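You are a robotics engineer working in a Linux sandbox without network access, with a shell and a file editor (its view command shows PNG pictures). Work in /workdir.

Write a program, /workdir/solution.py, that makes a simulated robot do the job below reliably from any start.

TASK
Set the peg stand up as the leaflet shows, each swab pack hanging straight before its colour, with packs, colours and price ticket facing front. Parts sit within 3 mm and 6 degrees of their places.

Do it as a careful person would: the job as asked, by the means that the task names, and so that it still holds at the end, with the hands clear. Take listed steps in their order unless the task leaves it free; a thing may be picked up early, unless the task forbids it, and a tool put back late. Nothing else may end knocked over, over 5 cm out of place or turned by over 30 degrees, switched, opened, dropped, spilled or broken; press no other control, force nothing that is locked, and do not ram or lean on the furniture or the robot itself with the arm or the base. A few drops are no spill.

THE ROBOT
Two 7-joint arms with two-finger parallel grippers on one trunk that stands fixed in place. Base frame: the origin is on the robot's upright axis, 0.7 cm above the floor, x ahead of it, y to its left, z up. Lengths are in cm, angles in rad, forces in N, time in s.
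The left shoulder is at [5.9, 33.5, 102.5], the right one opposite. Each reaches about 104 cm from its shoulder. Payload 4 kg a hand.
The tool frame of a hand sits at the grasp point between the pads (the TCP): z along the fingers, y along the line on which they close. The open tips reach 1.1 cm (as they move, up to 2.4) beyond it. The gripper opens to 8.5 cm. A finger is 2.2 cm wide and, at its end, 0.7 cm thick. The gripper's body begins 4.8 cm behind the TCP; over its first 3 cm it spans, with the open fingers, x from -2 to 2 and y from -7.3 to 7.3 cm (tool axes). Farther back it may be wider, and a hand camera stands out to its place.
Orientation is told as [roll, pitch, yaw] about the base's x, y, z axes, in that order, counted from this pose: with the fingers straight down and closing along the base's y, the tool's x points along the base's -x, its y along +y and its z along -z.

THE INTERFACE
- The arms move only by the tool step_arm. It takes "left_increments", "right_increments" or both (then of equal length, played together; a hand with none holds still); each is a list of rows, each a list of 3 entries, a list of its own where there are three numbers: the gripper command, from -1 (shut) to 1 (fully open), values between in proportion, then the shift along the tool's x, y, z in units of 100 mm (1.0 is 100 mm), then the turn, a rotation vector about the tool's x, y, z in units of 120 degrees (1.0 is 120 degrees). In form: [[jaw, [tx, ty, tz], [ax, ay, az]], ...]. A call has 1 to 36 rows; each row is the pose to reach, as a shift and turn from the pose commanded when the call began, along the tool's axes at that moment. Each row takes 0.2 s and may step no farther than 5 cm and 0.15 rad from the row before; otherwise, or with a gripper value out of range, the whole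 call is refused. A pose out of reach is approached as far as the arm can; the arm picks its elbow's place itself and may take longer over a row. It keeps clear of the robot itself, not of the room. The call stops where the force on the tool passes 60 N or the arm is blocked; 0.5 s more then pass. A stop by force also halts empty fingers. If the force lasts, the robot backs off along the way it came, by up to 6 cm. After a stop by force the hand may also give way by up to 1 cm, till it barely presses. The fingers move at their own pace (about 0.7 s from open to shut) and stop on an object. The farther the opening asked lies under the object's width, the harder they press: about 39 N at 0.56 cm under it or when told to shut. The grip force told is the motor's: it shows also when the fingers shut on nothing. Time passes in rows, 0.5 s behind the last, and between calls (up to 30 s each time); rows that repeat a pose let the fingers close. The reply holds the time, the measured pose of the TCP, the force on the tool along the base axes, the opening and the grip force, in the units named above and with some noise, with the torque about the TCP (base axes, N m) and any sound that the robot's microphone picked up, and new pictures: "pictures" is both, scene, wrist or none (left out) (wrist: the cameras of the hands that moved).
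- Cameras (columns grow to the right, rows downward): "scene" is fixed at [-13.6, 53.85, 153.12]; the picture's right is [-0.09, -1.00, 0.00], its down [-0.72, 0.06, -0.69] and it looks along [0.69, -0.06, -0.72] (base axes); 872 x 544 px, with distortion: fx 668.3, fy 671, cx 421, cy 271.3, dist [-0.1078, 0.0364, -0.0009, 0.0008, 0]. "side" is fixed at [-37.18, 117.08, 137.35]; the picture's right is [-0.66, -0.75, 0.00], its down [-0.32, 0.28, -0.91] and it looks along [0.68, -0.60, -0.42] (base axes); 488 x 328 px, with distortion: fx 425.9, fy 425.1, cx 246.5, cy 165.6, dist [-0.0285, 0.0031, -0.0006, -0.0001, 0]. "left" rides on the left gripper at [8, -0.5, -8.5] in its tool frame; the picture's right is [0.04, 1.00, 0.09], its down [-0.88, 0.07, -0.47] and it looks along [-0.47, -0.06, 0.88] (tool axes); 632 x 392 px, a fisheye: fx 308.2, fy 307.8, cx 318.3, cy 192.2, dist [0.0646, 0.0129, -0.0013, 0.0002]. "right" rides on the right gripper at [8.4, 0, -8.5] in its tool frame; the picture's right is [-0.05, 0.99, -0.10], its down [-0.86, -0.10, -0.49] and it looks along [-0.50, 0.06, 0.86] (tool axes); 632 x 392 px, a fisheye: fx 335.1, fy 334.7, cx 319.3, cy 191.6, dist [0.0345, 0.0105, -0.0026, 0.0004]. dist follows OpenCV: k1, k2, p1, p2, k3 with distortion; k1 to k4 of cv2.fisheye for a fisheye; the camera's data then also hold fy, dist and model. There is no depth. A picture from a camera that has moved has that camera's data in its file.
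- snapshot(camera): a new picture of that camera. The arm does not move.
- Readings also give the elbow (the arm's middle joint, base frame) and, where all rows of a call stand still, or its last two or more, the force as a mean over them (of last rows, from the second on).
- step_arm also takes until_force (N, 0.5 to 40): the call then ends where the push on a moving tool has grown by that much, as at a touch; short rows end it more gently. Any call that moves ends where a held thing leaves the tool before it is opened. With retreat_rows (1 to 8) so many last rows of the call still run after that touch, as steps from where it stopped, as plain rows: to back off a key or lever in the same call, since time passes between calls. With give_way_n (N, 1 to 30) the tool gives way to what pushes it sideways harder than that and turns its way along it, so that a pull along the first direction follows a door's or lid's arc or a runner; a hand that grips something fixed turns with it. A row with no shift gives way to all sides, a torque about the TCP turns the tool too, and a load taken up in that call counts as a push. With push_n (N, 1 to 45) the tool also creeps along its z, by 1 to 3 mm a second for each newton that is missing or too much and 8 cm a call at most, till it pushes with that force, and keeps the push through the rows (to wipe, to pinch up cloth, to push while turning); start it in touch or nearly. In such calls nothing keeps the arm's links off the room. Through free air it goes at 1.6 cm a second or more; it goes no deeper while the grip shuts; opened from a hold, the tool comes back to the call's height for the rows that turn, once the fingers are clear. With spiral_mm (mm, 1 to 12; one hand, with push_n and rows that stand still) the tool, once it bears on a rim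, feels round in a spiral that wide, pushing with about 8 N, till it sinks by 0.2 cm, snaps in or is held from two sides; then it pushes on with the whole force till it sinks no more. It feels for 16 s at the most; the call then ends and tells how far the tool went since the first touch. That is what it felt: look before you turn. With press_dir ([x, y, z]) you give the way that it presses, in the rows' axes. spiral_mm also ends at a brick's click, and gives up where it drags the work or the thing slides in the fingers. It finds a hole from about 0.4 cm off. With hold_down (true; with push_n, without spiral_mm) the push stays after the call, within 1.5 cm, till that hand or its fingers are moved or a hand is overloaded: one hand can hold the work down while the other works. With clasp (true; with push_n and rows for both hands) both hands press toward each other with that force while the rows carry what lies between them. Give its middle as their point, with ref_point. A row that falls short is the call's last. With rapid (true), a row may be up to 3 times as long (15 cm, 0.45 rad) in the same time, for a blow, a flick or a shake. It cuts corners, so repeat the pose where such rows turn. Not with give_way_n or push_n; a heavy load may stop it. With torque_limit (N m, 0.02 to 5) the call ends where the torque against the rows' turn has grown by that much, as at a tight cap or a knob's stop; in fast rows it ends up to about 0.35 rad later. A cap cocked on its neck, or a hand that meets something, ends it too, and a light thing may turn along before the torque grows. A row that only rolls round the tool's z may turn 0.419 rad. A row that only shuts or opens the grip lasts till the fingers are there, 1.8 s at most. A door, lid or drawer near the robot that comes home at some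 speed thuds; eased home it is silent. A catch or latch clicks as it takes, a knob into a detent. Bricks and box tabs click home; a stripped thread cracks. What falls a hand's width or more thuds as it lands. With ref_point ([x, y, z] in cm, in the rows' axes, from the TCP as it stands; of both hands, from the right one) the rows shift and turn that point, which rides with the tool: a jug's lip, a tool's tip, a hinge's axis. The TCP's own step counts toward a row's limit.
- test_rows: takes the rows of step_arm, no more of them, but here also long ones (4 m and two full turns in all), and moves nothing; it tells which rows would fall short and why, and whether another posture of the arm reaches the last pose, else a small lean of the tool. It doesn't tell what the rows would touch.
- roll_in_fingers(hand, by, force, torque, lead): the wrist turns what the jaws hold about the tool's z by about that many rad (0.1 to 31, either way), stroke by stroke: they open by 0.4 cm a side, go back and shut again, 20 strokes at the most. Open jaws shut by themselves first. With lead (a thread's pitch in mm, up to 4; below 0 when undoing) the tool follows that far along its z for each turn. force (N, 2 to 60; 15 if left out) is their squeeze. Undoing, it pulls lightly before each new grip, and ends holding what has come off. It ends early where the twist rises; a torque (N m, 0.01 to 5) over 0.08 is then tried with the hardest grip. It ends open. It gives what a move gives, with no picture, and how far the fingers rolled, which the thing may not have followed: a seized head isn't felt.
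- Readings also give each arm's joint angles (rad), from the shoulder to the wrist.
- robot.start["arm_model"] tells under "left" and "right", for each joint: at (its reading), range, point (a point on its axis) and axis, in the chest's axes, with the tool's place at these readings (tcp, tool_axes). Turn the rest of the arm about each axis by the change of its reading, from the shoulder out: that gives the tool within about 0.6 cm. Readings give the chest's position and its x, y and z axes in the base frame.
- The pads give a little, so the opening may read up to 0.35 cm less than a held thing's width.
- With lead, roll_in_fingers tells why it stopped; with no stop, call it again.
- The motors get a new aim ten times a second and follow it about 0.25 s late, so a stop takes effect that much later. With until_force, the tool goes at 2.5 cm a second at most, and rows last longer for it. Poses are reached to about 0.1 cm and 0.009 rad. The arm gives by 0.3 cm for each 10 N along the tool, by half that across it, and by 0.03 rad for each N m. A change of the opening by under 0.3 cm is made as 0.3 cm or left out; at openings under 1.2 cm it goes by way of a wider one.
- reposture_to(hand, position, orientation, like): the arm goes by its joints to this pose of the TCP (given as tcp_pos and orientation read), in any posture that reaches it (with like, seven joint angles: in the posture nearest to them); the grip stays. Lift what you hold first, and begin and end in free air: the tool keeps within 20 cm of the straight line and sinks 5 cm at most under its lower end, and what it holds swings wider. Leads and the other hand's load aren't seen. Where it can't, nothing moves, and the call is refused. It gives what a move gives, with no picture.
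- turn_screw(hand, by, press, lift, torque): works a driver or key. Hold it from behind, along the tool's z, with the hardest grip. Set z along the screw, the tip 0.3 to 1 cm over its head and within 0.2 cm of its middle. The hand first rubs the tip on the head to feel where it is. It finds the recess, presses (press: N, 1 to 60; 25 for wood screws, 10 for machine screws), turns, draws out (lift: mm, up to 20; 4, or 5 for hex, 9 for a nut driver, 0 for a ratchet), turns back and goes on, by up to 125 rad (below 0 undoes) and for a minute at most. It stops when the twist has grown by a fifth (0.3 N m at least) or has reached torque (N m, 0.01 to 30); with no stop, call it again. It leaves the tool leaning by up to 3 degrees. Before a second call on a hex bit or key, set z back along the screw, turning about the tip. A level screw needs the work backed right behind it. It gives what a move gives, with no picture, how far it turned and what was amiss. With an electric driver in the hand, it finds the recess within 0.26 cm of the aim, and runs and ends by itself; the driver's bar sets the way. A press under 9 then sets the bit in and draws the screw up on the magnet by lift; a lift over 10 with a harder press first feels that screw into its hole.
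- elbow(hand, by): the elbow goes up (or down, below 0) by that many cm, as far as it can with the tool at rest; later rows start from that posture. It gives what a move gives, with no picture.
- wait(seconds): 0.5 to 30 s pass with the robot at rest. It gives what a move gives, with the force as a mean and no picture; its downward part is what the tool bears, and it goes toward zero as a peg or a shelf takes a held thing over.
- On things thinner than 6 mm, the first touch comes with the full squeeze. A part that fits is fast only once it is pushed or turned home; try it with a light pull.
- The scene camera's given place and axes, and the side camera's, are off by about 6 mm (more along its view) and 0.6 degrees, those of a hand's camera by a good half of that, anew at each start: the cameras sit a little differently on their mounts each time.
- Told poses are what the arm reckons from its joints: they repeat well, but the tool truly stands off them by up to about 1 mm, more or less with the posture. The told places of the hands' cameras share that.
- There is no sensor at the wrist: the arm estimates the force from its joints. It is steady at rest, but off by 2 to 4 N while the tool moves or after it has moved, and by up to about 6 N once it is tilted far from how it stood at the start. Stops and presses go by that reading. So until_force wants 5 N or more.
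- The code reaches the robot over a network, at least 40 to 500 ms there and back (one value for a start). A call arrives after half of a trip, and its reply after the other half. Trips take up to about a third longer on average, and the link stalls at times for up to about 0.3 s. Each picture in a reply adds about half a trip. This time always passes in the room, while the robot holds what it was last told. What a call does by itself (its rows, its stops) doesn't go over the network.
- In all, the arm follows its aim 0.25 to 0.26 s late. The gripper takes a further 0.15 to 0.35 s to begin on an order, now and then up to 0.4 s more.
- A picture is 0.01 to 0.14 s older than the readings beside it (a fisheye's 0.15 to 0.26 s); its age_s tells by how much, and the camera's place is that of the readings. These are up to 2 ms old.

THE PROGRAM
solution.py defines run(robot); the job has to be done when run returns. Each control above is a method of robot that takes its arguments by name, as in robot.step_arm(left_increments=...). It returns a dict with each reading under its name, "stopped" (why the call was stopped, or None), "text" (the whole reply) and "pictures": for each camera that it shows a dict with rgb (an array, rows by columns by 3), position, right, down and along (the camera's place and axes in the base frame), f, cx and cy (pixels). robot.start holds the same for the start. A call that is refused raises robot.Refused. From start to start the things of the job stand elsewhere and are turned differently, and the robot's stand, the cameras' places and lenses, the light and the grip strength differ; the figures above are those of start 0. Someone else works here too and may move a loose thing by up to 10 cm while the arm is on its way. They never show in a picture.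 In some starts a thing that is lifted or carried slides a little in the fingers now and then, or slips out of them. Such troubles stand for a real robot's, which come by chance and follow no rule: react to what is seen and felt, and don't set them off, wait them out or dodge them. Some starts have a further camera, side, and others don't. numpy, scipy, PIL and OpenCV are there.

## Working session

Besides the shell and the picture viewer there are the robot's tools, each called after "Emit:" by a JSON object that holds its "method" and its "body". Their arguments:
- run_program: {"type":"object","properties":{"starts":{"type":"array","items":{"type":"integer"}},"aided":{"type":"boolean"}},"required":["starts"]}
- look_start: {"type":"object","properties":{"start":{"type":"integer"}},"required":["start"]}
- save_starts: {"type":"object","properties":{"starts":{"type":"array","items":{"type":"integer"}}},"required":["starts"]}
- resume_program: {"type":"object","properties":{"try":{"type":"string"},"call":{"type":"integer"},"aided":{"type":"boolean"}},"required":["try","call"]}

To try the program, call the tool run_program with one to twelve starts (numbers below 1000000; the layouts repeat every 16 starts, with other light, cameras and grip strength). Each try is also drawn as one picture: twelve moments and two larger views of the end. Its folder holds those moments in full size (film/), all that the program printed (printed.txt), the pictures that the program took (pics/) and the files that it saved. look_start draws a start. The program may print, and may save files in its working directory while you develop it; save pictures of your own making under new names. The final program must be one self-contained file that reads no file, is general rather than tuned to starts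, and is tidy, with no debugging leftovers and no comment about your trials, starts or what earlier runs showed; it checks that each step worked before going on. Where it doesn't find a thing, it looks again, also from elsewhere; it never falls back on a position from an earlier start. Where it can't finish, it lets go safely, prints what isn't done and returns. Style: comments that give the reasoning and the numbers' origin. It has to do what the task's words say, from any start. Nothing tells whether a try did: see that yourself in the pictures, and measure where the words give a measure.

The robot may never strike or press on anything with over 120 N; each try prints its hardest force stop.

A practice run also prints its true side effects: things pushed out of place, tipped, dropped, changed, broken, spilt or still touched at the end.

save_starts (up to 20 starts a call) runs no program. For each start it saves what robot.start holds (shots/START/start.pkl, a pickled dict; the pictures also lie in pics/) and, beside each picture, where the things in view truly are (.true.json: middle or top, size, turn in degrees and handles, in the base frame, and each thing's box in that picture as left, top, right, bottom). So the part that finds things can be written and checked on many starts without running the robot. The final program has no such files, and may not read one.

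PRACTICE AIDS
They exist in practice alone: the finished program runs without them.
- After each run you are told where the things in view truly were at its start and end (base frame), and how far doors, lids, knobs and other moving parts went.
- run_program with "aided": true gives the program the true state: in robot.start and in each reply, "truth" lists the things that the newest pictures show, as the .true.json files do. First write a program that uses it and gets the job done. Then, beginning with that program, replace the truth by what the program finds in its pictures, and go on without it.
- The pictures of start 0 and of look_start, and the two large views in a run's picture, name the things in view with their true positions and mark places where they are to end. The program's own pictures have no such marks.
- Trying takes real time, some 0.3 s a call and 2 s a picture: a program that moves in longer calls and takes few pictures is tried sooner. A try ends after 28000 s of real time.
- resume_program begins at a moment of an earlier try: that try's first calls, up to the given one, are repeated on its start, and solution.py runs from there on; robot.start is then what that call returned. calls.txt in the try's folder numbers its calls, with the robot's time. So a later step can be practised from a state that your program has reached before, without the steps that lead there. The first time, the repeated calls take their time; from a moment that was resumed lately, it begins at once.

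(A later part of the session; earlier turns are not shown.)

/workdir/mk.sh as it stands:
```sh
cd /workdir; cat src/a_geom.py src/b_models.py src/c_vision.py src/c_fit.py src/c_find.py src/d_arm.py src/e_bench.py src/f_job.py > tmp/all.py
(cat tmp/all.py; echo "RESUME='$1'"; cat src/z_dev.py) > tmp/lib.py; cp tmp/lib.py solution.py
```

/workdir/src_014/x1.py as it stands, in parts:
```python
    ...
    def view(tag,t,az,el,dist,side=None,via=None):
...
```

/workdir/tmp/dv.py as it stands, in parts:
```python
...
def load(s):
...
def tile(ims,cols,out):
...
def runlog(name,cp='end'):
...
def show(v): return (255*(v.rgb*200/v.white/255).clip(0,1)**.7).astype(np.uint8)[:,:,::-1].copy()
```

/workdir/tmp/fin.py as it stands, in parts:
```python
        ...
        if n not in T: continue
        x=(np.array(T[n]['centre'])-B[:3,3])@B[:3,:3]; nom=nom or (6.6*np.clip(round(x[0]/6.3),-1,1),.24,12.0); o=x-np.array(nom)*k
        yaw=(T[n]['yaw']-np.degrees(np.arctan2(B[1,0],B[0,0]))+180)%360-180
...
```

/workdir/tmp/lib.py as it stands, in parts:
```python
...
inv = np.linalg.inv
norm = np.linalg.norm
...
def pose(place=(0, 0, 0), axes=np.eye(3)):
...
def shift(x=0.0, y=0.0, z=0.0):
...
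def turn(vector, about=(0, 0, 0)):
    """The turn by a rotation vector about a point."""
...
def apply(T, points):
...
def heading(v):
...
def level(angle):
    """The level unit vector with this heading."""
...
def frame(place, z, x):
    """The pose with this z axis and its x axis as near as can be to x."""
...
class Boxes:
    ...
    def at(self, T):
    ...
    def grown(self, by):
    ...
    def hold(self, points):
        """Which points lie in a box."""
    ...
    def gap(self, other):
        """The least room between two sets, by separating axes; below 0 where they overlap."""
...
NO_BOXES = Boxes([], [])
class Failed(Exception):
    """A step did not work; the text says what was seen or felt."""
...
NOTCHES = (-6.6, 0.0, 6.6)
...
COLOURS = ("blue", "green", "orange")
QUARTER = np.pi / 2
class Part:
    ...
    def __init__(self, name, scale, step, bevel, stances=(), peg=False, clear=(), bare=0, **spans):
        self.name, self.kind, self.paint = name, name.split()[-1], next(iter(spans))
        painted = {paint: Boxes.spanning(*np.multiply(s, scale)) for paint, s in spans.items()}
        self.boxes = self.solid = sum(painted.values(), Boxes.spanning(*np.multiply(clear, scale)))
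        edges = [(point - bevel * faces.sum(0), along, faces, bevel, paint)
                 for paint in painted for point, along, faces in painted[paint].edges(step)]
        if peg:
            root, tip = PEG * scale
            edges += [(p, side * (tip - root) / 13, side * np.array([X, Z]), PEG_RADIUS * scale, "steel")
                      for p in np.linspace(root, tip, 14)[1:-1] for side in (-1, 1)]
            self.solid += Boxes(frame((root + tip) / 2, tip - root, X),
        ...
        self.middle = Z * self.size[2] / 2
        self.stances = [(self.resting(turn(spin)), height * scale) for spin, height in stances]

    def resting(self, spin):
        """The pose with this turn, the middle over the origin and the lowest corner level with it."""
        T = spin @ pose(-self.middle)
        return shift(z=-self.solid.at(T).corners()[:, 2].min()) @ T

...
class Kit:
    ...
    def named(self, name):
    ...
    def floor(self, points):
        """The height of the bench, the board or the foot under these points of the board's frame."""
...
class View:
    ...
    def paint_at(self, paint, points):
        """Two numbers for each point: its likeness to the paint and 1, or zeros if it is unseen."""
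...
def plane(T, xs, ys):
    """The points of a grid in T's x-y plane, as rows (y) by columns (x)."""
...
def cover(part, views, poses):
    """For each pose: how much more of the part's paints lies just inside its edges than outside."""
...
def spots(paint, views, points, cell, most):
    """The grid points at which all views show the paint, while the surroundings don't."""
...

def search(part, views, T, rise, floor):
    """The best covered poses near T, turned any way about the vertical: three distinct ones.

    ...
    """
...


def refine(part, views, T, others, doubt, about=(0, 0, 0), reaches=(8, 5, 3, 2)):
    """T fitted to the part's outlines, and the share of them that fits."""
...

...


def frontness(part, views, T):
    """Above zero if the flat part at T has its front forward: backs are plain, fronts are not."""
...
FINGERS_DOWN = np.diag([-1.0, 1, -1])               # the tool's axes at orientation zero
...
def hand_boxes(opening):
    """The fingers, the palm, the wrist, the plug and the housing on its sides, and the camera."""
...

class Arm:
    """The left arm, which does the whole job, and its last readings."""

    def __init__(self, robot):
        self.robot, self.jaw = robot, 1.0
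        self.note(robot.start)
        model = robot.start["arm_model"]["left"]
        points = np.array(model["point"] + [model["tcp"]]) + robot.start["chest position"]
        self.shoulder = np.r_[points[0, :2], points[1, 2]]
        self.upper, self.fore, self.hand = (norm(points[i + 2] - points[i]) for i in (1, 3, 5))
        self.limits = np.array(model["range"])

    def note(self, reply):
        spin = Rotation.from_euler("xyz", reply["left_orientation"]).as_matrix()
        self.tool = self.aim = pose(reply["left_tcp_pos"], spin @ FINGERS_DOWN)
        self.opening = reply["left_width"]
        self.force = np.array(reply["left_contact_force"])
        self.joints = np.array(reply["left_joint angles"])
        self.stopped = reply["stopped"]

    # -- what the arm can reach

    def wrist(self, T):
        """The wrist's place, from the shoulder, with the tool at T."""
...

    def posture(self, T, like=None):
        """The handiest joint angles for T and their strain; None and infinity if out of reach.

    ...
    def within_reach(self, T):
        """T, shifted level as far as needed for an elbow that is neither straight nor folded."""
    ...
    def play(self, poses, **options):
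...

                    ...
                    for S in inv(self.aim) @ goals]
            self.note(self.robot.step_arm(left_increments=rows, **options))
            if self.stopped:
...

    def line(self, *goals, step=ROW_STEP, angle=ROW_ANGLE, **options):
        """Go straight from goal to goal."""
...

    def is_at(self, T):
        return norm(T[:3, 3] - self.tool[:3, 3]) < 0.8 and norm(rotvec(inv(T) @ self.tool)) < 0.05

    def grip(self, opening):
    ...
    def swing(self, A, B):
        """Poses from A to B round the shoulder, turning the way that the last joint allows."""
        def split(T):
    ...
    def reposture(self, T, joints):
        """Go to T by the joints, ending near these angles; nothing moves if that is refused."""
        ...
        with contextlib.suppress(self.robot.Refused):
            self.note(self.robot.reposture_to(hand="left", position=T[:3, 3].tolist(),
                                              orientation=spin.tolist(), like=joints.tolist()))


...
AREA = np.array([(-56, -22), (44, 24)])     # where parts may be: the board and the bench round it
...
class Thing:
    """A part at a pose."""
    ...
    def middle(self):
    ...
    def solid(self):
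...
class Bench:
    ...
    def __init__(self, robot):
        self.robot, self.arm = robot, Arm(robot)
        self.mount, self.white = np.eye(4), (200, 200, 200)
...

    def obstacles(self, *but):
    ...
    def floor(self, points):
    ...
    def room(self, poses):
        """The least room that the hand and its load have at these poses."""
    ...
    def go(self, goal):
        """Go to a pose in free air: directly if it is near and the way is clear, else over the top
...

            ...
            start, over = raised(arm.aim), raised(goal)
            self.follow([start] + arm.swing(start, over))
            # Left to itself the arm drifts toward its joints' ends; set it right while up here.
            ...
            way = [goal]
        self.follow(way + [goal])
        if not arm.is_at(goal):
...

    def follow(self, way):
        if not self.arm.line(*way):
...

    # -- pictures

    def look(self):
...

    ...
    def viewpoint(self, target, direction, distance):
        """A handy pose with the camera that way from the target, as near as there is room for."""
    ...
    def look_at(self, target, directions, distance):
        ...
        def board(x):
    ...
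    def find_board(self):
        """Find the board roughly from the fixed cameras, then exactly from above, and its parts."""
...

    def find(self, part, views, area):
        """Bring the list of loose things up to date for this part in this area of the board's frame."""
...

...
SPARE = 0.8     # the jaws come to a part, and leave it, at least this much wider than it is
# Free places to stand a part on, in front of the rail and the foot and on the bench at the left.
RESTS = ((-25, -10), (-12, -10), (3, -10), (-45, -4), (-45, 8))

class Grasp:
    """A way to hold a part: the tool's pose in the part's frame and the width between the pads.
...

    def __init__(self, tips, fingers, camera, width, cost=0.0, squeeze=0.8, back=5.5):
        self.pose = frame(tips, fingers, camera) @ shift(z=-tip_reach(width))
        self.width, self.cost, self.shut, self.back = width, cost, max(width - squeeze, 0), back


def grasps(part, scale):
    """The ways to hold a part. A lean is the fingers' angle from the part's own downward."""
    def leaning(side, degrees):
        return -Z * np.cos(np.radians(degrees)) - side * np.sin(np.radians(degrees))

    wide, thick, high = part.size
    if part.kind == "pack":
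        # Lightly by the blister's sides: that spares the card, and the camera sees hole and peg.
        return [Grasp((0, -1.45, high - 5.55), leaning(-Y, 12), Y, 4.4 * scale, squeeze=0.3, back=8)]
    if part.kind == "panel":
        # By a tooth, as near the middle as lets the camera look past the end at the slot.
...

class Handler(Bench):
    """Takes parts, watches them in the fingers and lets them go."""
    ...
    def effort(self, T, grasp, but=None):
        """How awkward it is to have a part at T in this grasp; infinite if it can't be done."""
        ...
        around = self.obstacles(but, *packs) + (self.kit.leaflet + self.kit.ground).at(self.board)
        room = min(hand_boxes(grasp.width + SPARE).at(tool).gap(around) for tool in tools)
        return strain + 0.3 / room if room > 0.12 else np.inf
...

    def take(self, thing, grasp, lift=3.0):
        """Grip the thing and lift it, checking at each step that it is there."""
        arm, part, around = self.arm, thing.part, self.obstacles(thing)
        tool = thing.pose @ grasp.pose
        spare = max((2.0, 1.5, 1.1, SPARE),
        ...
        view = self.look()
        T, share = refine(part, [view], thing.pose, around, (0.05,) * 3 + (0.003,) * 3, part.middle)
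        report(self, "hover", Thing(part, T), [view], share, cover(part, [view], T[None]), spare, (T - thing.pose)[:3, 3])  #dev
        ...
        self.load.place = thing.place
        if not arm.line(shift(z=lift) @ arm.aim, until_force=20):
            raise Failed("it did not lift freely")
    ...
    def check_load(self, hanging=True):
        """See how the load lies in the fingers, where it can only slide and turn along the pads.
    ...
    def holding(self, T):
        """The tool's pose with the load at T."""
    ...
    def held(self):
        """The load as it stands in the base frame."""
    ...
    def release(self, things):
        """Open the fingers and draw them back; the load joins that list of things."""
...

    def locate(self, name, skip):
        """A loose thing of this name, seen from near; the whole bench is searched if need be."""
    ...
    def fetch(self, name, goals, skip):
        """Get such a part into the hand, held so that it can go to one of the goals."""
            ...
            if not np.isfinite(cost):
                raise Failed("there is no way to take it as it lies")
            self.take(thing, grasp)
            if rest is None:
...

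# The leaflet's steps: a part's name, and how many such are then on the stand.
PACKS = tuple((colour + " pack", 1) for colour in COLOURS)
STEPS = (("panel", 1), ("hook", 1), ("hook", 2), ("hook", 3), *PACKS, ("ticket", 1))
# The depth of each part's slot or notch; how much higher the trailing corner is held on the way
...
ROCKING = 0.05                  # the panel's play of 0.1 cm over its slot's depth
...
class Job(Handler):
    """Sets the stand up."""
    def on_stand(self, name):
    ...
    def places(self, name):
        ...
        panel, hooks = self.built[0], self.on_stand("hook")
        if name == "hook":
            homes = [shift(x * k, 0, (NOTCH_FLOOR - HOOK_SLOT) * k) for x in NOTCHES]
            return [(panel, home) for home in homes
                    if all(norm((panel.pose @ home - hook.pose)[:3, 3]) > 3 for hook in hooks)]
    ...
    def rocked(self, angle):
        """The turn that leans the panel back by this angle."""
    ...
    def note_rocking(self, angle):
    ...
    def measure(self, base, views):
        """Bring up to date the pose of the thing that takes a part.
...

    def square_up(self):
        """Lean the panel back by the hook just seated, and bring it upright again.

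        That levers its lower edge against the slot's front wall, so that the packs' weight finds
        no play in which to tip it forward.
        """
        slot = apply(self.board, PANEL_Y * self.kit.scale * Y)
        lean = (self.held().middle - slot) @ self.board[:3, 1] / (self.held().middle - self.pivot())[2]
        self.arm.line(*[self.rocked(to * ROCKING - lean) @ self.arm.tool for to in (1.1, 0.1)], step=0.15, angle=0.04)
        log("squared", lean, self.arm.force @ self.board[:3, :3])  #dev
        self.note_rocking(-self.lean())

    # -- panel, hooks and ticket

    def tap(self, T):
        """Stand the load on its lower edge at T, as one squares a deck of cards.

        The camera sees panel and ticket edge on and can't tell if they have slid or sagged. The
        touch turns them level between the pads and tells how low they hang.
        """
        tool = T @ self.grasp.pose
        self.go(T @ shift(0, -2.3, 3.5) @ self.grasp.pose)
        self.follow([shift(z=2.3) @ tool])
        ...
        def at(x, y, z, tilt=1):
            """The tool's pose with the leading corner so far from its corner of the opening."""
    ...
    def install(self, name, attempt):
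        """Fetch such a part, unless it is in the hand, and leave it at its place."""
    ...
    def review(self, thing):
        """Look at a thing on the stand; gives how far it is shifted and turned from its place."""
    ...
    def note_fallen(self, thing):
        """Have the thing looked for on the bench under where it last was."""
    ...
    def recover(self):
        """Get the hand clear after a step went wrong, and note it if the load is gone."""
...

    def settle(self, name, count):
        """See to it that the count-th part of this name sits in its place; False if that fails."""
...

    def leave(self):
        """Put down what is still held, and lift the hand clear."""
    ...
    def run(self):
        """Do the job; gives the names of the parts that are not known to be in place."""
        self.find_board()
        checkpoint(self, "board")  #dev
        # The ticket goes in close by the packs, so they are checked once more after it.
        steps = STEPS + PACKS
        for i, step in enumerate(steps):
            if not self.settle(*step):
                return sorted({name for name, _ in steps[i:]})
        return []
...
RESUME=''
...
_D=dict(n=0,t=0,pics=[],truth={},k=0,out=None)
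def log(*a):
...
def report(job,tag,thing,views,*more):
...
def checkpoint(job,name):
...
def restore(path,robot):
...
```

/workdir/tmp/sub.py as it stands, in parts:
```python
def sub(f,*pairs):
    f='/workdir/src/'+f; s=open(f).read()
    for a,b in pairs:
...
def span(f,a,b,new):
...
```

```bash
cd /workdir; python3 tmp/fin.py '014_start[1347]' | grep -v "^  "; python3 tmp/hist.py '015_start14' panel 1 | cut -c1-90 | tail -22; python3 tmp/hist.py '014_start4' panel 1 | cut -c1-90 | tail -12; grep -h squared runs/015_start14/dbg.txt runs/015_start3/dbg.txt runs/014_start4/dbg.txt runs/014_start3/dbg.txt
```

```text
014_start1  ba(0,-1,0;y0 t0) ho(0,-2,5;y0 t3) ho(0,-2,5;y0 t3) ho(0,-2,5;y0 t3) bl(1,0,4;y0 t5) gr(1,0,4;y0 t5) or(0,3,4;y0 t5) pr-- 
014_start3  ba(0,-1,-1;y0 t1) ho(1,-1,4;y0 t3) ho(1,-1,4;y0 t3) ho(1,-1,4;y0 t3) bl(1,0,4;y0 t5) gr(1,1,4;y1 t5) or(0,0,4;y1 t5) pr-- 
014_start4  ba(0,-2,0;y0 t1) ho(1,-3,4;y0 t4) ho(0,-3,4;y0 t4) ho(-1,-3,4;y0 t4) bl(0,-1,4;y0 t5) gr(0,-1,4;y1 t5) or(0,-1,4;y0 t5) pr(-1,0,-1;y0 t0) 
014_start7  ba(0,-3,0;y1 t2) ho(1,-7,3;y1 t5) ho(0,-7,3;y1 t5) ho(0,-7,3;y1 t5) bl(1,-5,3;y0 t5) gr(-1,-6,3;y1 t5) or(0,-5,3;y1 t5) pr(0,1,0;y1 t3) 
015_start14 0.968
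   48 tap/seat/install/settle ('back ', [0.43, 2.46, 14.11], 0, 4)
   51 check_load/seat/install/settle ('back ', [0.05, 3.51, 13.49], 0, 4)
   57 check_load/seat/install/settle ('back ', [0.06, 3.65, 10.08], 0, 1)
   63 tour/look_at/review/settle ('back ', [0.05, 3.51, 10.08], 0, 0)
   91 check_load/seat/install/settle ('back ', [-0.1, 3.52, 10.08], 0, 0)
   93 release/install/settle/run ('back ', [-0.02, 3.58, 10.08], 0, 1)
   99 tour/look_at/review/settle ('back ', [-0.1, 3.52, 10.08], 0, 0)
   148 check_load/seat/install/settle ('back ', [0.05, 3.51, 10.08], 0, 0)
   150 release/install/settle/run ('back ', [0.13, 3.58, 10.08], 0, 1)
   154 tour/look_at/review/settle ('back ', [0.05, 3.51, 10.08], 0, 0)
   185 release/install/settle/run ('back ', [0.13, 3.58, 10.08], 0, 1)
   189 tour/look_at/review/settle ('back ', [0.05, 3.51, 10.08], 0, 0)
   247 tour/look_at/review/settle ('back ', [0.04, 3.36, 10.08], 0, 1)
   301 check_load/seat/install/settle ('back ', [-0.03, 3.29, 10.08], 0, 1)
   307 check_load/seat/install/settle ('back ', [0.03, 3.07, 10.08], 0, 3)
/014_start4 1.004
   45 check_load/seat/install/run ('back ', [0.19, 0.37, 15.34], 0, 4)
   47 check_load/seat/install/run ('back ', [0.18, 3.4, 13.55], 0, 4)
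   53 check_load/seat/install/run ('back ', [-0.03, 3.46, 10.06], 0, 0)
   58 tour/look_at/review/install ('back ', [0.04, 3.39, 10.06], 0, 0)
   88 check_load/seat/install/run ('back ', [0.11, 3.47, 10.16], 0, 0)
   93 tour/look_at/review/install ('back ', [0.04, 3.39, 10.06], 0, 0)
   279 check_load/take/fetch/install ('back ', [-0.03, 3.46, 10.06], 0, 0)
   291 check_load/seat/install/run ('back ', [-0.02, 3.32, 10.06], 0, 1)
[92 168s] squared -0.005 [ 0.297 -2.283  0.6  ]
[149 289s] squared 0.001 [-0.389 -0.616  1.1  ]
[184 368s] squared -0.011 [-1.809 -0.678  1.2  ]
[100 210s] squared 0.002 [-4.193  0.722  1.2  ]
[133 281s] squared -0.001 [-2.484 -0.033  0.3  ]
[169 356s] squared -0.001 [-3.144  0.897 -0.9  ]
[89 185s] squared 0.004 [ 0.533 -1.522  1.7  ]
[121 252s] squared 0.001 [ 3.092 -1.625 -0.3  ]
[152 310s] squared -0.001 [ 1.935  0.703 -0.1  ]
[87 188s] squared 0.009 [-2.632 -0.686  0.3  ]
[202 451s] squared 0.005 [-2.335  0.622 -0.7  ]
[249 563s] squared 0.003 [-2.214  1.558  0.4  ]
```

```bash
cd /workdir; sed -n '138,146p' runs/015_start8/calls.txt | cut -c1-250; cd tmp; cat > t28.py <<'E'
from dv import *
st,L=runlog(sys.argv[1]); a,b=map(int,sys.argv[2:4]); E=[e for e in L if a<=e['n']<=b]; print([e['n'] for e in E])
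tile([show(e['v']) for e in E][:6],3,'a.jpg')
E
python3 t28.py 015_start3 268 274
```

```text
138 241.4 s step_arm
139 241.5 s snapshot
140 243.3 s step_arm
141 243.3 s snapshot
142 244.6 s step_arm
143 245.5 s step_arm
144 248.4 s step_arm
145 249.2 s step_arm
146 250.1 s step_arm
[269, 271, 273]
```

View /workdir/tmp/a.jpg

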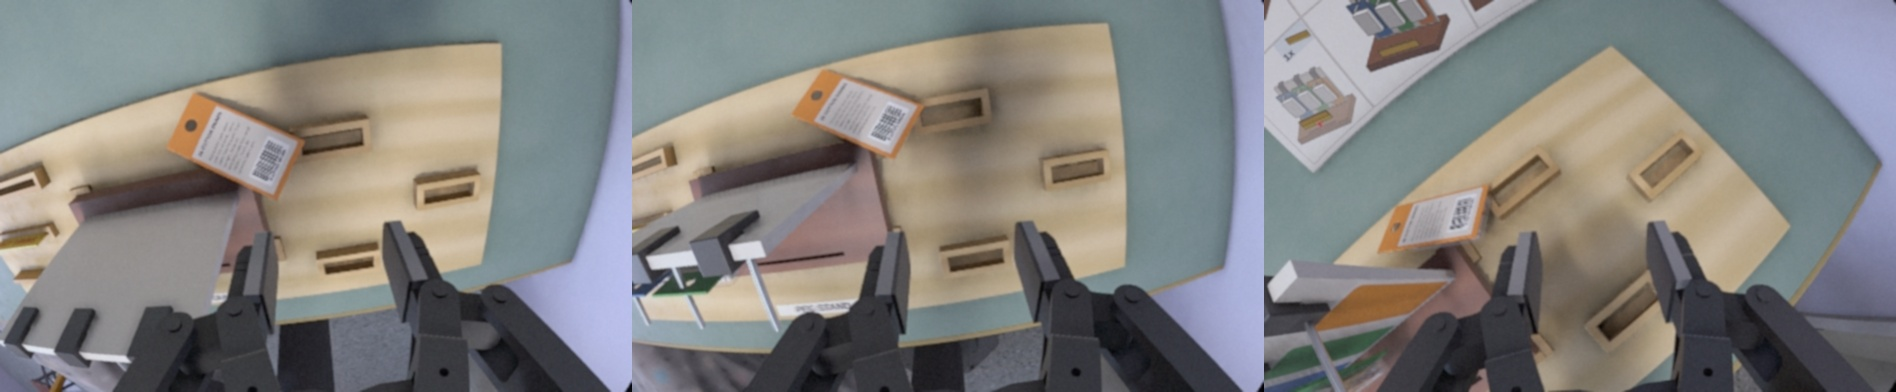

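```bash
cd /workdir/tmp; sed -i 's/1,17.5)/1,18.1)/g; s/.24,12.0)/.24,12.57)/' fin.py; cat > t29.py <<'E'
from dv import *
class R: pass
J=restore('/workdir/runs/015_start8/cp_end.pkl',R()); a=J.arm
print(a.limits.T,a.upper,a.fore,a.hand,a.shoulder); print('now',a.tool[:3,3],a.tool[:3,2],a.joints,a.posture(a.tool),norm(a.wrist(a.tool)))
th=[t for t in J.loose if t.part.name=='hook'][0]; ac=level(heading(th.middle-a.shoulder)+QUARTER)
for s in (.5,0,-.5):
    T=J.viewpoint(th.middle,Z+s*ac,20); print(T[:3,3],T[:3,2],T[:3,0],a.posture(T),a.wrist(T))
d=pickle.load(open('/workdir/shots/8/start.pkl','rb')); m=d['arm_model']['right']; print({k:np.round(v,2).tolist() for k,v in m.items() if k in('range','at')},np.array(m['point'])[:2],np.array(m['axis'])[:2],np.array(d['arm_model']['left']['axis'])[:2])
P=np.array([pickle.load(open(f'/workdir/shots/{s}/start.pkl','rb'))['right_tcp_pos'] for s in range(36)]); print(P.min(0),P.max(0))
E
python3 t29.py
```

```text
[[-3.05 -2.2  -3.05  0.03 -3.05 -2.04 -3.05]
 [ 3.05  2.2   3.05  2.53  3.05  2.04  3.05]] 42.079764733182635 31.4451983615941 30.95003231016083 [  5.99  33.01 102.49]
now [ 39.61  27.22 103.47] [-0.03  0.57 -0.82] [ 0.43  0.34 -0.22  1.69  0.52  1.56 -2.4 ] (array([ 0.67,  0.33,  0.1 ,  1.69,  0.45,  1.52, -2.31]), np.float64(0.5403274370267029)) 49.38266924251716
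[39.39 33.8  84.48] [ 0.01 -0.26 -0.97] [-0.05  0.96 -0.26] (array([-0.34,  0.42, -0.1 ,  2.15, -0.36,  0.65, -1.08]), np.float64(0.34648615466437127)) [32.97  8.79 11.89]
[39.63 29.3  82.46] [-0.01  0.26 -0.97] [-0.05  0.96  0.26] (array([ 0.48,  0.5 ,  0.2 ,  2.11,  0.25,  0.64, -2.13]), np.float64(0.5163728367618421)) [ 34.07 -11.71   9.86]
[39.79 26.27 78.98] [-0.04  0.71 -0.71] [-0.04  0.71  0.71] (array([ 0.95,  0.91,  0.4 ,  1.84,  0.34,  0.97, -2.51]), np.float64(0.7190186546574375)) [ 34.97 -28.6   -1.62]
{'at': [0.82, 0.36, 0.02, 1.38, -0.01, 1.4, 2.34], 'range': [[-3.05, 3.05], [-2.2, 2.2], [-3.05, 3.05], [0.03, 2.53], [-3.05, 3.05], [-2.04, 2.04], [-3.05, 3.05]]} [[  6.   -33.   -12.84]
 [  6.39 -33.37   0.  ]] [[ 0.    0.    1.  ]
 [-0.73  0.68  0.  ]] [[ 0.    0.   -1.  ]
 [-0.11  0.99  0.  ]]
[36.88  0.07 96.14] [ 45.25   8.3  109.89]
```

```bash
cd /workdir/tmp && cat > e8.py <<'E'
from sub import *
# ---- both arms
span('d_arm.py','class Arm:','    # -- what the arm can reach','''class Arm:
    """An arm and its last readings."""

    def __init__(self, robot, side):
        self.robot, self.side, self.jaw = robot, side, 1.0
        # The right arm counts its rolling joints the other way; here both count as the left does.
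        self.signs = np.resize((1 if side == "left" else -1, 1), 7)
        self.note(robot.start)
        model = robot.start["arm_model"][side]
        points = np.array(model["point"] + [model["tcp"]]) + robot.start["chest position"]
        self.shoulder = np.r_[points[0, :2], points[1, 2]]
        self.upper, self.fore, self.hand = (norm(points[i + 2] - points[i]) for i in (1, 3, 5))
        self.limits = np.array(model["range"])

    def note(self, reply):
        spin = Rotation.from_euler("xyz", reply[self.side + "_orientation"]).as_matrix()
        self.tool = self.aim = pose(reply[self.side + "_tcp_pos"], spin @ FINGERS_DOWN)
        self.opening = reply[self.side + "_width"]
        self.force = np.array(reply[self.side + "_contact_force"])  #dev
        self.joints = self.signs * reply[self.side + "_joint angles"]
        self.stopped = reply["stopped"]

''')
sub('d_arm.py',("step_arm(left_increments=rows, **options)",'step_arm(**{self.side + "_increments": rows}, **options)'),
 ('hand="left", position','hand=self.side, position'),("like=joints.tolist()","like=(self.signs * joints).tolist()"),
 ("    def is_at(self, T):",'''    def follow(self, *goals):
        """The same where nothing should be in the way."""
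        if not self.line(*goals):
            raise Failed(f"the arm {self.stopped}")

    def is_at(self, T):'''))
import re
for f in ('e_bench.py','f_job.py'):
    p='/workdir/src/'+f; s=open(p).read()
    s=s.replace("self.follow([start] + arm.swing(start, over))","arm.follow(start, *arm.swing(start, over))").replace("self.follow(way + [goal])","arm.follow(*way, goal)")
    s=re.sub(r"self\.follow\(\[(.*)\]\)",r"self.arm.follow(\1)",s); open(p,'w').write(s)
span('e_bench.py','    def follow(self, way):','    # -- pictures','')
sub('e_bench.py',("self.robot, self.arm = robot, Arm(robot)",'self.robot, self.arm, self.helper = robot, Arm(robot, "left"), Arm(robot, "right")'))
# ---- fallen parts
sub('b_models.py',("        self.stances = [(self.resting","        self.focus = self.middle + Z * bare * scale / 2\n        self.stances = [(self.resting"),
 ("the middle over the origin and the lowest corner level with it","the focus over the origin and the lowest corner level with it"),("T = spin @ pose(-self.middle)","T = spin @ pose(-self.focus)"))
span('c_find.py','def search(','def refine(','''def search(part, views, T, rise, tilt, lowest):
    """The best covered poses near T, turned any way about the vertical: three distinct ones.

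    A climb starts from each of many headings and takes ever smaller random steps, of which it
    keeps the best. The worse climbs drop out on the way, and so do those that meet a better one.
    rise and tilt tell how free the part is that way, lowest(points) how low its focus may be.
    """
    random = np.random.default_rng(0)
    T = T @ pose(part.focus)
    poses = np.array([turn(a * Z, T[:3, 3]) for a in np.radians(np.arange(0, 360, 8))]) @ T
    for wide, keep, apart in ((0.6, 45, 0), (0.45, 45, 0), (0.3, 25, 0.03), (0.25, 12, 0.08), (0.2, 7, 0.15),
                              (0.15, 4, 0.25), (0.1, 3, 0.3), (0.1, 3, 0.3), (0.05, 3, 0.3)):
        tries = np.repeat(poses, 20, 0)
        noise = wide * random.normal(size=(len(tries), 7)) * (np.arange(len(tries)) % 20 > 0)[:, None]
        tries[:, :3, :3] = Rotation.from_rotvec(noise[:, 3:6] * (tilt, tilt, 0.2)).as_matrix() @ tries[:, :3, :3]
        tries[:, :3, 3] += noise[:, :3] * (1, 1, rise) + noise[:, 6:] * tries[:, :3, 0] * (part.size[0] / 2 - 1)
        tries[:, 2, 3] = np.maximum(tries[:, 2, 3], lowest(tries[:, :3, 3]))
        score = cover(part, views, tries @ pose(-part.focus)).reshape(-1, 20)
        best = 20 * np.arange(len(poses)) + score.argmax(1)
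        poses = tries[best[np.argsort(-score.max(1))]]
        axes = poses[:, :3, :3].reshape(-1, 9)
        poses = poses[~np.tril(axes @ axes.T > 1 + 2 * np.cos(apart), -1).any(1)][:keep]
    return poses @ pose(-part.focus)


''')
span('e_bench.py','    def find(self, part, views, area):',None,'''    def sightings(self, part, views, area, fallen=None):
        """Things that may be such a part, standing, or else fallen over and lying about that high."""
        stances, height = [stance for stance, _ in part.stances], part.stances[0][1]
        rise, tilt, reaches = 0, 0, (8, 5, 3, 2)
        doubt = (0.5, 0.5, 0.05, 0.02, 0.005, 0.1)
        if part.kind == "hook":             # it may rest askew across an edge
            rise, doubt = 0.5, (0.5,) * 3 + (0.06,) * 3
        if fallen:                          # a flat part's outline is the same either face up
            stances, height = [shift(z=fallen) @ part.resting(turn(-QUARTER * X))], fallen
            rise, tilt, reaches, doubt = 1, 0.4, (22, 16, 12) + reaches, (1,) * 3 + (0.3,) * 3
        cell = 0.4
        grid = plane(np.eye(4), *(np.arange(*ends, cell) for ends in area.T))
        grid[..., 2] = self.kit.floor(grid) + height
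        for spot in spots(part.paint, views, apply(self.board, grid), cell, 7 if part.kind == "hook" else 3):
            showing = [view for view in views if view.paint_at(part.paint, spot[None])[0, 1] > 0.5]
            nearest = sorted(showing, key=lambda view: norm(view.camera[:3, 3] - spot))[:4]
            poses = []
            for stance in stances:
                least = 0 if fallen else apply(stance, part.focus)[2] - 0.4 * rise
                poses.extend(search(part, nearest, pose(spot - height * Z) @ stance, rise, tilt,
                                    lambda points: self.floor(points) + least))
            for i in np.argsort(-cover(part, nearest, np.array(poses)))[:6]:
                T, share = refine(part, nearest, poses[i], self.obstacles(), doubt, part.focus * bool(fallen), reaches)
                thing = Thing(part, T, share ** 2 * cover(part, nearest, T[None])[0])
                thing.dev = share, nearest  #dev
                yield thing

    def find(self, part, views, area):
        """Bring the list of loose things up to date for this part in this area of the board's frame."""
        def in_area(thing):
            place = apply(inv(self.board), thing.middle)[:2]
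            return ((place > area[0] - 1) & (place < area[1] + 1)).all()

        def likely(things):
            """Those that fit well enough, but not the panel's stripes, which look like packs."""
            stand = sum((thing.solid.grown(0.7) for thing in self.built), NO_BOXES)
            return [thing for thing in things if thing.merit > 0.06 and in_area(thing)
                    and not stand.hold(thing.middle[None])]

        self.loose = [thing for thing in self.loose if thing.part.name != part.name or not in_area(thing)]
        found = likely(self.sightings(part, views, area))
        if part.kind != "hook" and all(thing.merit < 0.15 for thing in found):
            for height in (0.3, 1.6, 3.2, 5.5):
                found += likely(self.sightings(part, views, area, height))
        for thing in sorted(found, key=lambda thing: -thing.merit):
            if all(thing.solid.gap(other.solid) > -0.2 and norm(thing.middle - other.middle) > 0.6 * part.size.max()
                   for other in self.loose if other.part.name == part.name):
                if part.kind != "hook" and frontness(part, views, thing.pose) < 0:
                    thing.pose = thing.pose @ turn(np.pi * Z)
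                self.loose.append(thing)
                report(self, "found", thing, thing.dev[1], thing.dev[0], sorted([round(float(t.merit), 2) for t in found])[::-1][:3])  #dev
                if part.kind != "hook":     # there is only one of each other part
                    break

    def take_stock(self, views):
        kit, done = self.kit, [thing.part.name for thing in self.built]
        self.loose = []
        for part in (kit.panel, *kit.packs.values(), kit.ticket, kit.hook):
            if done.count(part.name) < (len(NOTCHES) if part is kit.hook else 1):
                self.find(part, views, AREA)

    def inspect(self, thing, again=True):
        """Look closely from three sides for a part where it was last seen, and round about.

        Gives the nearest such thing that is there now, or None.
        """
        part = self.kit.named(thing.part.name)
        if part.kind == "hook" or thing.pose[2, 2] < 0.7:
            across, target = level(heading(thing.middle - self.arm.shoulder) + QUARTER), thing.middle
        else:
            across, target = thing.pose[:3, 1], apply(thing.pose, 0.7 * part.size[2] * Z)
        across = across * np.sign(across @ ((self.arm.tool @ self.lens)[:3, 3] - target))
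        views = self.look_at(target, [Z + 0.5 * across, Z, Z - 0.5 * across], max(16 + 0.5 * part.size[2], 20))
        if len(views) < 2:
            raise Failed("there is no room to look at it")
        self.find(part, views, (apply(inv(self.board), target)[:2] + [[-11], [11]]).clip(*AREA))

        def moved(other):
            return norm((other.middle - target)[:2])

        thing = min((other for other in self.loose if other.part is part and moved(other) < 13), key=moved, default=None)
        return self.inspect(thing, False) if thing and again and moved(thing) > 4 else thing


''')
# ---- grasps and hand-over
span('f_job.py','def grasps(part, scale):','    wide, thick, high','''def leaning(side, degrees):
    """The fingers' direction when the hand leans so far from the part's top toward that side."""
    return -Z * np.cos(np.radians(degrees)) - side * np.sin(np.radians(degrees))


def grasps(part, scale):
    """The ways to hold a part."""
''')
sub('f_job.py',("class Handler(Bench):",'''def flat_grasps(part, scale):
    """The ways to pick up a flat part that has fallen over: gently, across its width."""
    wide, thick, high = part.size
    if part.kind == "pack":
        # By the blister; face down, by the card where the blister stiffens it.
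        return [Grasp((0, y, up * scale), leaning(side, lean), camera * np.cross(X, leaning(side, lean)),
                      width, abs(lean - 90) / 30 + abs(up - 5.8) / 3, squeeze=0.25)
                for lean in (50, 70, 90, 110, 130) for up in (4.6, 5.8, 7) for camera in (1, -1)
                for corner in [1.1 * abs(np.cos(np.radians(lean)))]
                for side, y, width in ((-Y, -0.35 - corner, 4.4 * scale), (Y, -0.9 + corner, 5.6 * scale))]
    if part.kind == "ticket":
        return [Grasp((x, -side * thick / 2, high / 2), -side * Y, camera * X, high, 0.5 * (x == 0), squeeze=0.25, grazes=0.35)
                for x in (-3.5, 0, 3.5) for side in (1, -1) for camera in (1, -1)]
    return []


def helper_grasps(part, scale):
    """The ways in which the other hand holds such a part while it is taken anew."""
    wide, thick, high = part.size
    if part.kind == "pack":
        return [Grasp(scale * (x * side + (0, -0.7, up)), leaning(side, lean), camera * np.cross(Y, leaning(side, lean)),
                      thick, squeeze=0.3)
                for side in (X, -X) for camera in (1, -1) for lean, x, up in ((90, 0, 1.6), (135, 0, 2))]
    return [Grasp((wide / 2 - 2.2) * side + (high - 2) * Z, leaning(side, lean), camera * Z, thick)
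            for side in (X, -X) for camera in (1, -1) for lean in (45, 75)]


class Handler(Bench):'''),
 ("squeeze=0.8, back=5.5):","squeeze=0.8, back=5.5, grazes=0):"),
 ("max(width - squeeze, 0), back\n",'''max(width - squeeze, 0), back
        self.grazes = grazes

    def hand(self):
        """The open hand on its way to the part, in the part's frame."""
        hand = hand_boxes(self.width + SPARE)
        return hand.at(self.pose @ shift(z=-self.grazes)) + hand.at(self.pose @ shift(z=-self.back))
'''),
 ("room = min(hand_boxes(grasp.width + SPARE).at(tool).gap(around) for tool in tools)","room = grasp.hand().at(T).gap(around)"),
 ("RESTS = (","MEETING = (20, -11, 28)     # where the hands meet: over the board, in easy reach of both\nRESTS = ("),
 ('''    def take(self, thing, grasp, lift=3.0):
        """Grip the thing and lift it, checking at each step that it is there."""''','''    def grip(self, thing, grasp, doubt=0.05):
        """Grip the thing, whose place is known to about doubt, checking that it is there."""'''),
 ("(0.05,) * 3 + (0.003,) * 3, part.middle)","(doubt,) * 3 + (doubt / 15,) * 3, part.middle)"),
 ('''        if not arm.line(shift(z=lift) @ arm.aim, until_force=20):''','''
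    def take(self, thing, grasp, lift=3.0):
        self.grip(thing, grasp)
        if not self.arm.line(shift(z=lift) @ self.arm.aim, until_force=20):'''),
 ("    def locate(self, name, skip):",'''    # -- handing over

    def meeting(self, part, grasp, helping):
        """How awkward it is for the hands to hold the part in these two grasps, and its pose then.

        The left hand comes from above and the right one from its own side, about level.
        """
        place = apply(self.board, MEETING)
        outward = level(heading(place - self.helper.shoulder))
        options = [(np.inf, None)]
        for axes in Rotation.random(1500, 0).as_matrix():
            T = pose(place, axes) @ pose(-part.middle)
            tool = T @ helping.pose
            if tool[:3, 2] @ outward > 0.6 and tool[2, 2] < 0.2 and (T @ grasp.pose)[2, 2] < -0.6:
                strain = max(self.helper.posture(tool @ shift(z=-back))[1] for back in (0, WITHDRAWN))
                options.append((strain + self.effort(T, grasp) if strain < 3 else np.inf, T))
        return min(options, key=lambda option: option[0])

    def reach_in(self, tool):
        """Turn the right hand well clear of the left, and bring it to this pose along its fingers."""
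        helper, clear = self.helper, tool @ shift(z=-WITHDRAWN)
        posture = helper.posture(clear, like=helper.posture(tool)[0])[0]
        if posture is not None:
            helper.reposture(clear, posture)
        if not (helper.is_at(clear) and helper.line(tool @ shift(z=-5))
                and helper.line(tool, until_force=12) and helper.is_at(tool)):
            raise Failed("the right hand did not get to it")

    def hand_over(self, onward):
        """Have the right hand hold the load, and take it from there in the onward grasp."""
        part, helper = self.load.part, self.helper
        ways = [(self.meeting(part, self.grasp, helping), self.meeting(part, onward, helping), helping)
                for helping in helper_grasps(part, self.kit.scale)
                if helping.hand().gap(self.grasp.hand() + onward.hand()) > 0.4]
        log("ways", np.array([way[0][0] + way[1][0] for way in ways]))  #dev
        ways = [way for way in ways if np.isfinite(way[0][0] + way[1][0])]
        if not ways:
            raise Failed("the hands can't both hold it")
        (_, give), (_, take), helping = min(ways, key=lambda way: way[0][0] + way[1][0])
        self.go(self.holding(give))
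        self.check_load()
        parked, joints = helper.tool, helper.joints
        try:
            helper.grip(helping.width + 2.5)
            self.reach_in(self.held().pose @ helping.pose)
            self.look()  #dev
            helper.grip(helping.shut)
            log("helper", helper.opening, helping.width, helper.force)  #dev
            if helper.opening < helping.shut + 0.08:
                raise Failed("the right hand did not close on it")
            thing = self.release(self.loose)
            helper.follow(helper.aim @ shift(z=-WITHDRAWN))
            thing.pose = take
            self.go(take @ onward.pose @ shift(z=-onward.back - 4))
            self.reach_in(take @ helping.pose)
            self.grip(thing, onward, 0.2)
        finally:
            self.dismiss(helping, parked, joints)
        self.check_load()

    def dismiss(self, helping, parked, joints):
        helper = self.helper
        helper.grip(helping.width + 2)
        if not helper.is_at(parked):
            helper.line(helper.within_reach(helper.aim @ shift(z=-WITHDRAWN)))
            helper.reposture(parked, joints)

    def pick_up_fallen(self, thing, goals):
        """Take a flat part that has fallen over, and change to a grasp that suits the goals."""
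        part, k = thing.part, self.kit.scale
        firsts = [(grasp.cost + self.effort(thing.pose, grasp, thing), grasp) for grasp in flat_grasps(part, k)]
        lasts = [(grasp.cost + self.effort(goals[0], grasp, thing), grasp) for grasp in grasps(part, k)]
        ways = [(a + b, first, last) for a, first in firsts for b, last in lasts if np.isfinite(a + b)]
        log("fallen", len(ways), np.sort([a for a, _ in firsts])[:4])  #dev
        for _, first, last in sorted(ways, key=lambda way: way[0]):
            if any(helping.hand().gap(first.hand() + last.hand()) > 0.4 for helping in helper_grasps(part, k)):
                self.take(thing, first)
                return self.hand_over(last)
        raise Failed("there is no way to take it as it lies")

    # -- fetching

    def locate(self, name, skip):'''),
 ('''                raise Failed("there is no way to take it as it lies")
            self.take(thing, grasp)''','''                return self.pick_up_fallen(thing, goals)
            self.take(thing, grasp)'''),
 ("MEETING = (","WITHDRAWN = 18              # so far back the right hand can turn with a part, clear of the left\nMEETING = ("),
 ('''        if name == "hook":
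            self.square_up()
''',''))
span('f_job.py','    def square_up(self):','    # -- panel, hooks and ticket','''    def square_up(self):
        """Lean the panel back between open fingers, and let it come upright again.

        That levers its lower edge against the slot's front wall, so that the packs' weight finds
        no play in which to tip it forward.
        """
        panel, k, arm = self.built[0], self.kit.scale, self.arm
        play, (_, thick, high) = 0.7, panel.part.size
        options = [Grasp(NOTCHES[2] / 2 * k * side + (high - 1.1) * Z, -Z, side, thick + 2 * play) for side in (X, -X)]
        over = min(options, key=lambda grasp: arm.posture(panel.pose @ grasp.pose)[1])
        arm.grip(over.width)
        self.go(shift(z=3) @ panel.pose @ over.pose)
        self.measure(panel, [self.look()])
        if not arm.line(panel.pose @ over.pose, step=0.4, until_force=6):
            raise Failed("the fingers did not go over the panel")
        upright, back = self.rocked(-self.lean()) @ panel.pose @ over.pose, self.board[:3, 1]
        # Without packs the panel may stay leaning back, so the other finger follows it forward.
        arm.line(*[pose(y * back) @ upright for y in (ROCKING * high + play + 0.1, 0.25 - play, 0)], step=0.12)
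        self.note_rocking(-self.lean())
        arm.follow(shift(z=4) @ upright)

''')
span('f_job.py','    def settle(self, name, count):','    def leave(self):','''    def in_place(self, thing, leeway):
        """Check a thing on the stand, and set about correcting it if it isn't right.

        The task allows 0.3 cm and 0.1 rad. Slots and notches hold their parts that well once they
        are down, except that the panel's lean shifts the hooks by 0.17 cm for each 0.01 rad.
        A pack is free to slide along its peg and to turn.
        """
        shifted, turned = map(abs, self.review(thing))
        if thing.part.kind == "pack":
            right = shifted[1] < 0.2 * leeway and turned[2] < 0.05 * leeway
        else:
            right = shifted[2] < 0.4 and turned.max() < 0.1
        if thing.part.kind == "panel" and len(self.built) > 1:
            right = turned[0] < 0.009 * leeway
            if not right:
                log("AGAIN")  #dev
                self.square_up()
        elif not right:
            log("AGAIN")  #dev
            self.take(thing, thing.grasp, 0.3 if thing.part.kind == "pack" else 4)
        return right

    def settle(self, name, count):
        """See to it that the count-th part of this name sits in its place; False if that fails."""
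        for attempt in range(6):
            try:
                log("=====", name, attempt)  #dev
                if len(self.on_stand(name)) < count:
                    self.install(name, attempt)
                elif name == "panel" and attempt == 0:
                    self.square_up()
                if self.in_place(self.on_stand(name)[-1], 1 + 0.15 * attempt):
                    checkpoint(self, "s%d" % len(self.built))  #dev
                    return True
            except (Failed, self.robot.Refused) as trouble:
                print(f"{name}: {trouble}")
                log("TROUBLE", name, trouble)  #dev
                with contextlib.suppress(Failed, self.robot.Refused):
                    self.recover()
        return False

''')
sub('f_job.py',('''STEPS = (("panel", 1), ("hook", 1), ("hook", 2), ("hook", 3), *PACKS, ("ticket", 1))''',
 '''PANEL = ("panel", 1)
STEPS = (PANEL, ("hook", 1), ("hook", 2), ("hook", 3), PANEL, *PACKS, ("ticket", 1), PANEL, *PACKS)'''),
 ("on the stand.\nPACKS","on the stand. A step that\n# comes again is checked again, since the hooks and the ticket shake the stand as they go in.\nPACKS"),
 ('''        # The ticket goes in close by the packs, so they are checked once more after it.
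        steps = STEPS + PACKS
''',''),("enumerate(steps)","enumerate(STEPS)"),("in steps[i:]","in STEPS[i:]"),
 ("        self.find_board()\n","        # The left hand does the job. The right one draws in, out of the left wrist's way.\n        self.helper.follow(self.helper.within_reach(shift(y=-20, z=3) @ self.helper.aim))\n        self.find_board()\n"))
E
python3 e8.py; cat >> ../src/z_dev.py <<'E'
if RESUME.startswith('drop'):
    def _drops(self):
        self.helper.follow(self.helper.within_reach(shift(y=-20, z=3) @ self.helper.aim)); self.find_board(); rng=np.random.default_rng(int(self.arm.tool[0,3]*1000))
        names=RESUME.split(':')[1].split(',')
        if names[0]!='panel': self.settle('panel',1)
        for name in names:
            name=name+' pack'*(name in COLOURS); k=self.kit.scale
            goal=self.board@(shift(0,-4.8*k,1.3*k) if name=='ticket' else shift(0,3.5*k,.6*k) if name=='panel' else shift(0,-6,7.5))
            for rnd in range(3):
              for attempt in range(2):
                try:
                    log('=====',name,rnd)
                    if not self.load: self.fetch(name,[goal],0)
                    log('entered'); break
                except Failed as e:
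                    log('TROUBLE',name,e)
                    try: self.recover()
                    except Failed as e: log('TROUBLE2',e)
              if not self.load: break
              x,y=rng.uniform(*{'ticket':((-22,-6),(0,-2)),'panel':((-22,0),(0,6))}.get(name,((8,-7),(26,6))))
              T=self.board@shift(x,y,rng.uniform(5,14))@turn(rng.uniform(-.4,.4)*Z)
              while self.room([self.holding(T)])<1: T=shift(z=2)@T
              self.go(self.holding(T)); self.arm.grip(self.grasp.width+1); self.arm.grip(self.grasp.width+1); self.note_fallen(self.held()); self.load=None; log('DROPPED')
        return []
    Job.run=_drops
E
sh ../mk.sh drop:orange,ticket,green; python3 -c "import lib"; cat > t30.py <<'E'
from dv import *
import lib
class R: pass
r=R(); r.start=pickle.load(open('/workdir/shots/3/start.pkl','rb'))
J=restore('/workdir/runs/015_start3/cp_end.pkl',r); J.helper=Arm(r,'right'); J.arm=Arm(r,'left'); st,L=runlog('015_start3'); lib.log=lambda *a:print(*a)
print(J.helper.joints,J.helper.posture(J.helper.tool))
p=J.kit.packs['orange']
for a,b,area in ((275,287,AREA),(268,274,np.array([[5,-5],[27,17]]))):
    E=[e for e in L if a<=e['n']<=b]; lib._D['truth']=[e for e in L if e['n']==269][0]['truth']; t=time.time(); J.find(p,[e['v'] for e in E],area); print(time.time()-t)
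th=J.loose[-1]; k=J.kit.scale
print(np.array([J.effort(th.pose,g,th) for g in flat_grasps(p,k)]).reshape(5,-1)[:,1::2])
for p in (p,J.kit.ticket):
    H=helper_grasps(p,k); F=flat_grasps(p,k); g2=grasps(p,k)[0]; t=time.time()
    print(np.array([[h.hand().gap(g2.hand()),J.meeting(p,g2,h)[0]] for h in H]).T,time.time()-t)
    print(np.array([min([J.meeting(p,f,h)[0] for h in H if h.hand().gap(f.hand()+g2.hand())>.4]+[9]) for f in F]).reshape(-1,12))
E
python3 t30.py | cut -c1-200
```

```text
[-0.82  0.44  0.    1.54 -0.    1.16 -2.32] (array([-0.76,  0.44,  0.1 ,  1.54, -0.05,  1.16, -2.27]), np.float64(0.42481936443584434))
      busy orange pack -0.5954800806539827 0.01003657
      busy orange pack -0.7547477777927092 0.005147862
      busy orange pack -0.6884069599462506 0.004355801
      busy orange pack -0.4543043826505157 0.007907123
#0 found orange pack m0.24 [14.08  5.29  3.87] [  29.9 -108.3  -66.3] 0.6839314086162918 [0.24, 0.24, 0.23] ERR [-0.06 -0.13 -0.04] yaw -179/-179.0 tilt 103/103
2.3014161586761475
      busy orange pack -0.954049884931183 0.006006097
      busy orange pack -0.8077164176791559 0.0043848027
      busy orange pack -0.5471827127166489 0.0042603123
#1 found orange pack m0.45 [14.12  5.41  4.06] [  29.6 -108.8  -64.6] 0.766667636938005 [0.45, 0.45, 0.45] ERR [-0.04 -0.09  0.08] yaw -179/-179.0 tilt 104/103
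1.5468146800994873
[[inf inf inf inf inf inf]
 [inf inf inf inf inf inf]
 [inf inf inf inf inf inf]
 [inf inf inf inf inf inf]
 [inf inf inf inf inf inf]]
[[1.73 2.66 1.73 2.66 1.73 2.66 1.73 2.66]
 [0.57 1.41 0.99 1.86 1.27 3.38 1.2  3.37]] 0.37093043327331543
[[0.66 0.68 0.69 0.79 0.65 0.68 0.69 0.79 0.65 0.68 0.69 0.79]
 [0.51 0.6  0.72 0.74 0.51 0.6  0.72 0.73 0.5  0.61 0.72 0.73]
 [0.84 0.9  0.96 0.45 0.83 0.63 0.72 0.45 0.83 0.62 0.72 0.45]
 [0.52 0.57 0.5  0.65 0.52 0.58 0.51 0.65 0.51 0.59 0.52 0.64]
 [9.   9.   9.   9.   9.   0.74 9.   0.41 0.3  0.68 0.27 0.41]]
[[-5.05 -5.51 -5.13 -3.98  5.9   6.69  5.9   6.69]
 [ 0.58  0.25  0.31  0.62  1.25  1.57  1.35  1.67]] 0.4575645923614502
[[0.49 1.16 0.9  1.   0.5  1.2  0.89 0.9  0.51 1.23 0.89 0.92]]
```

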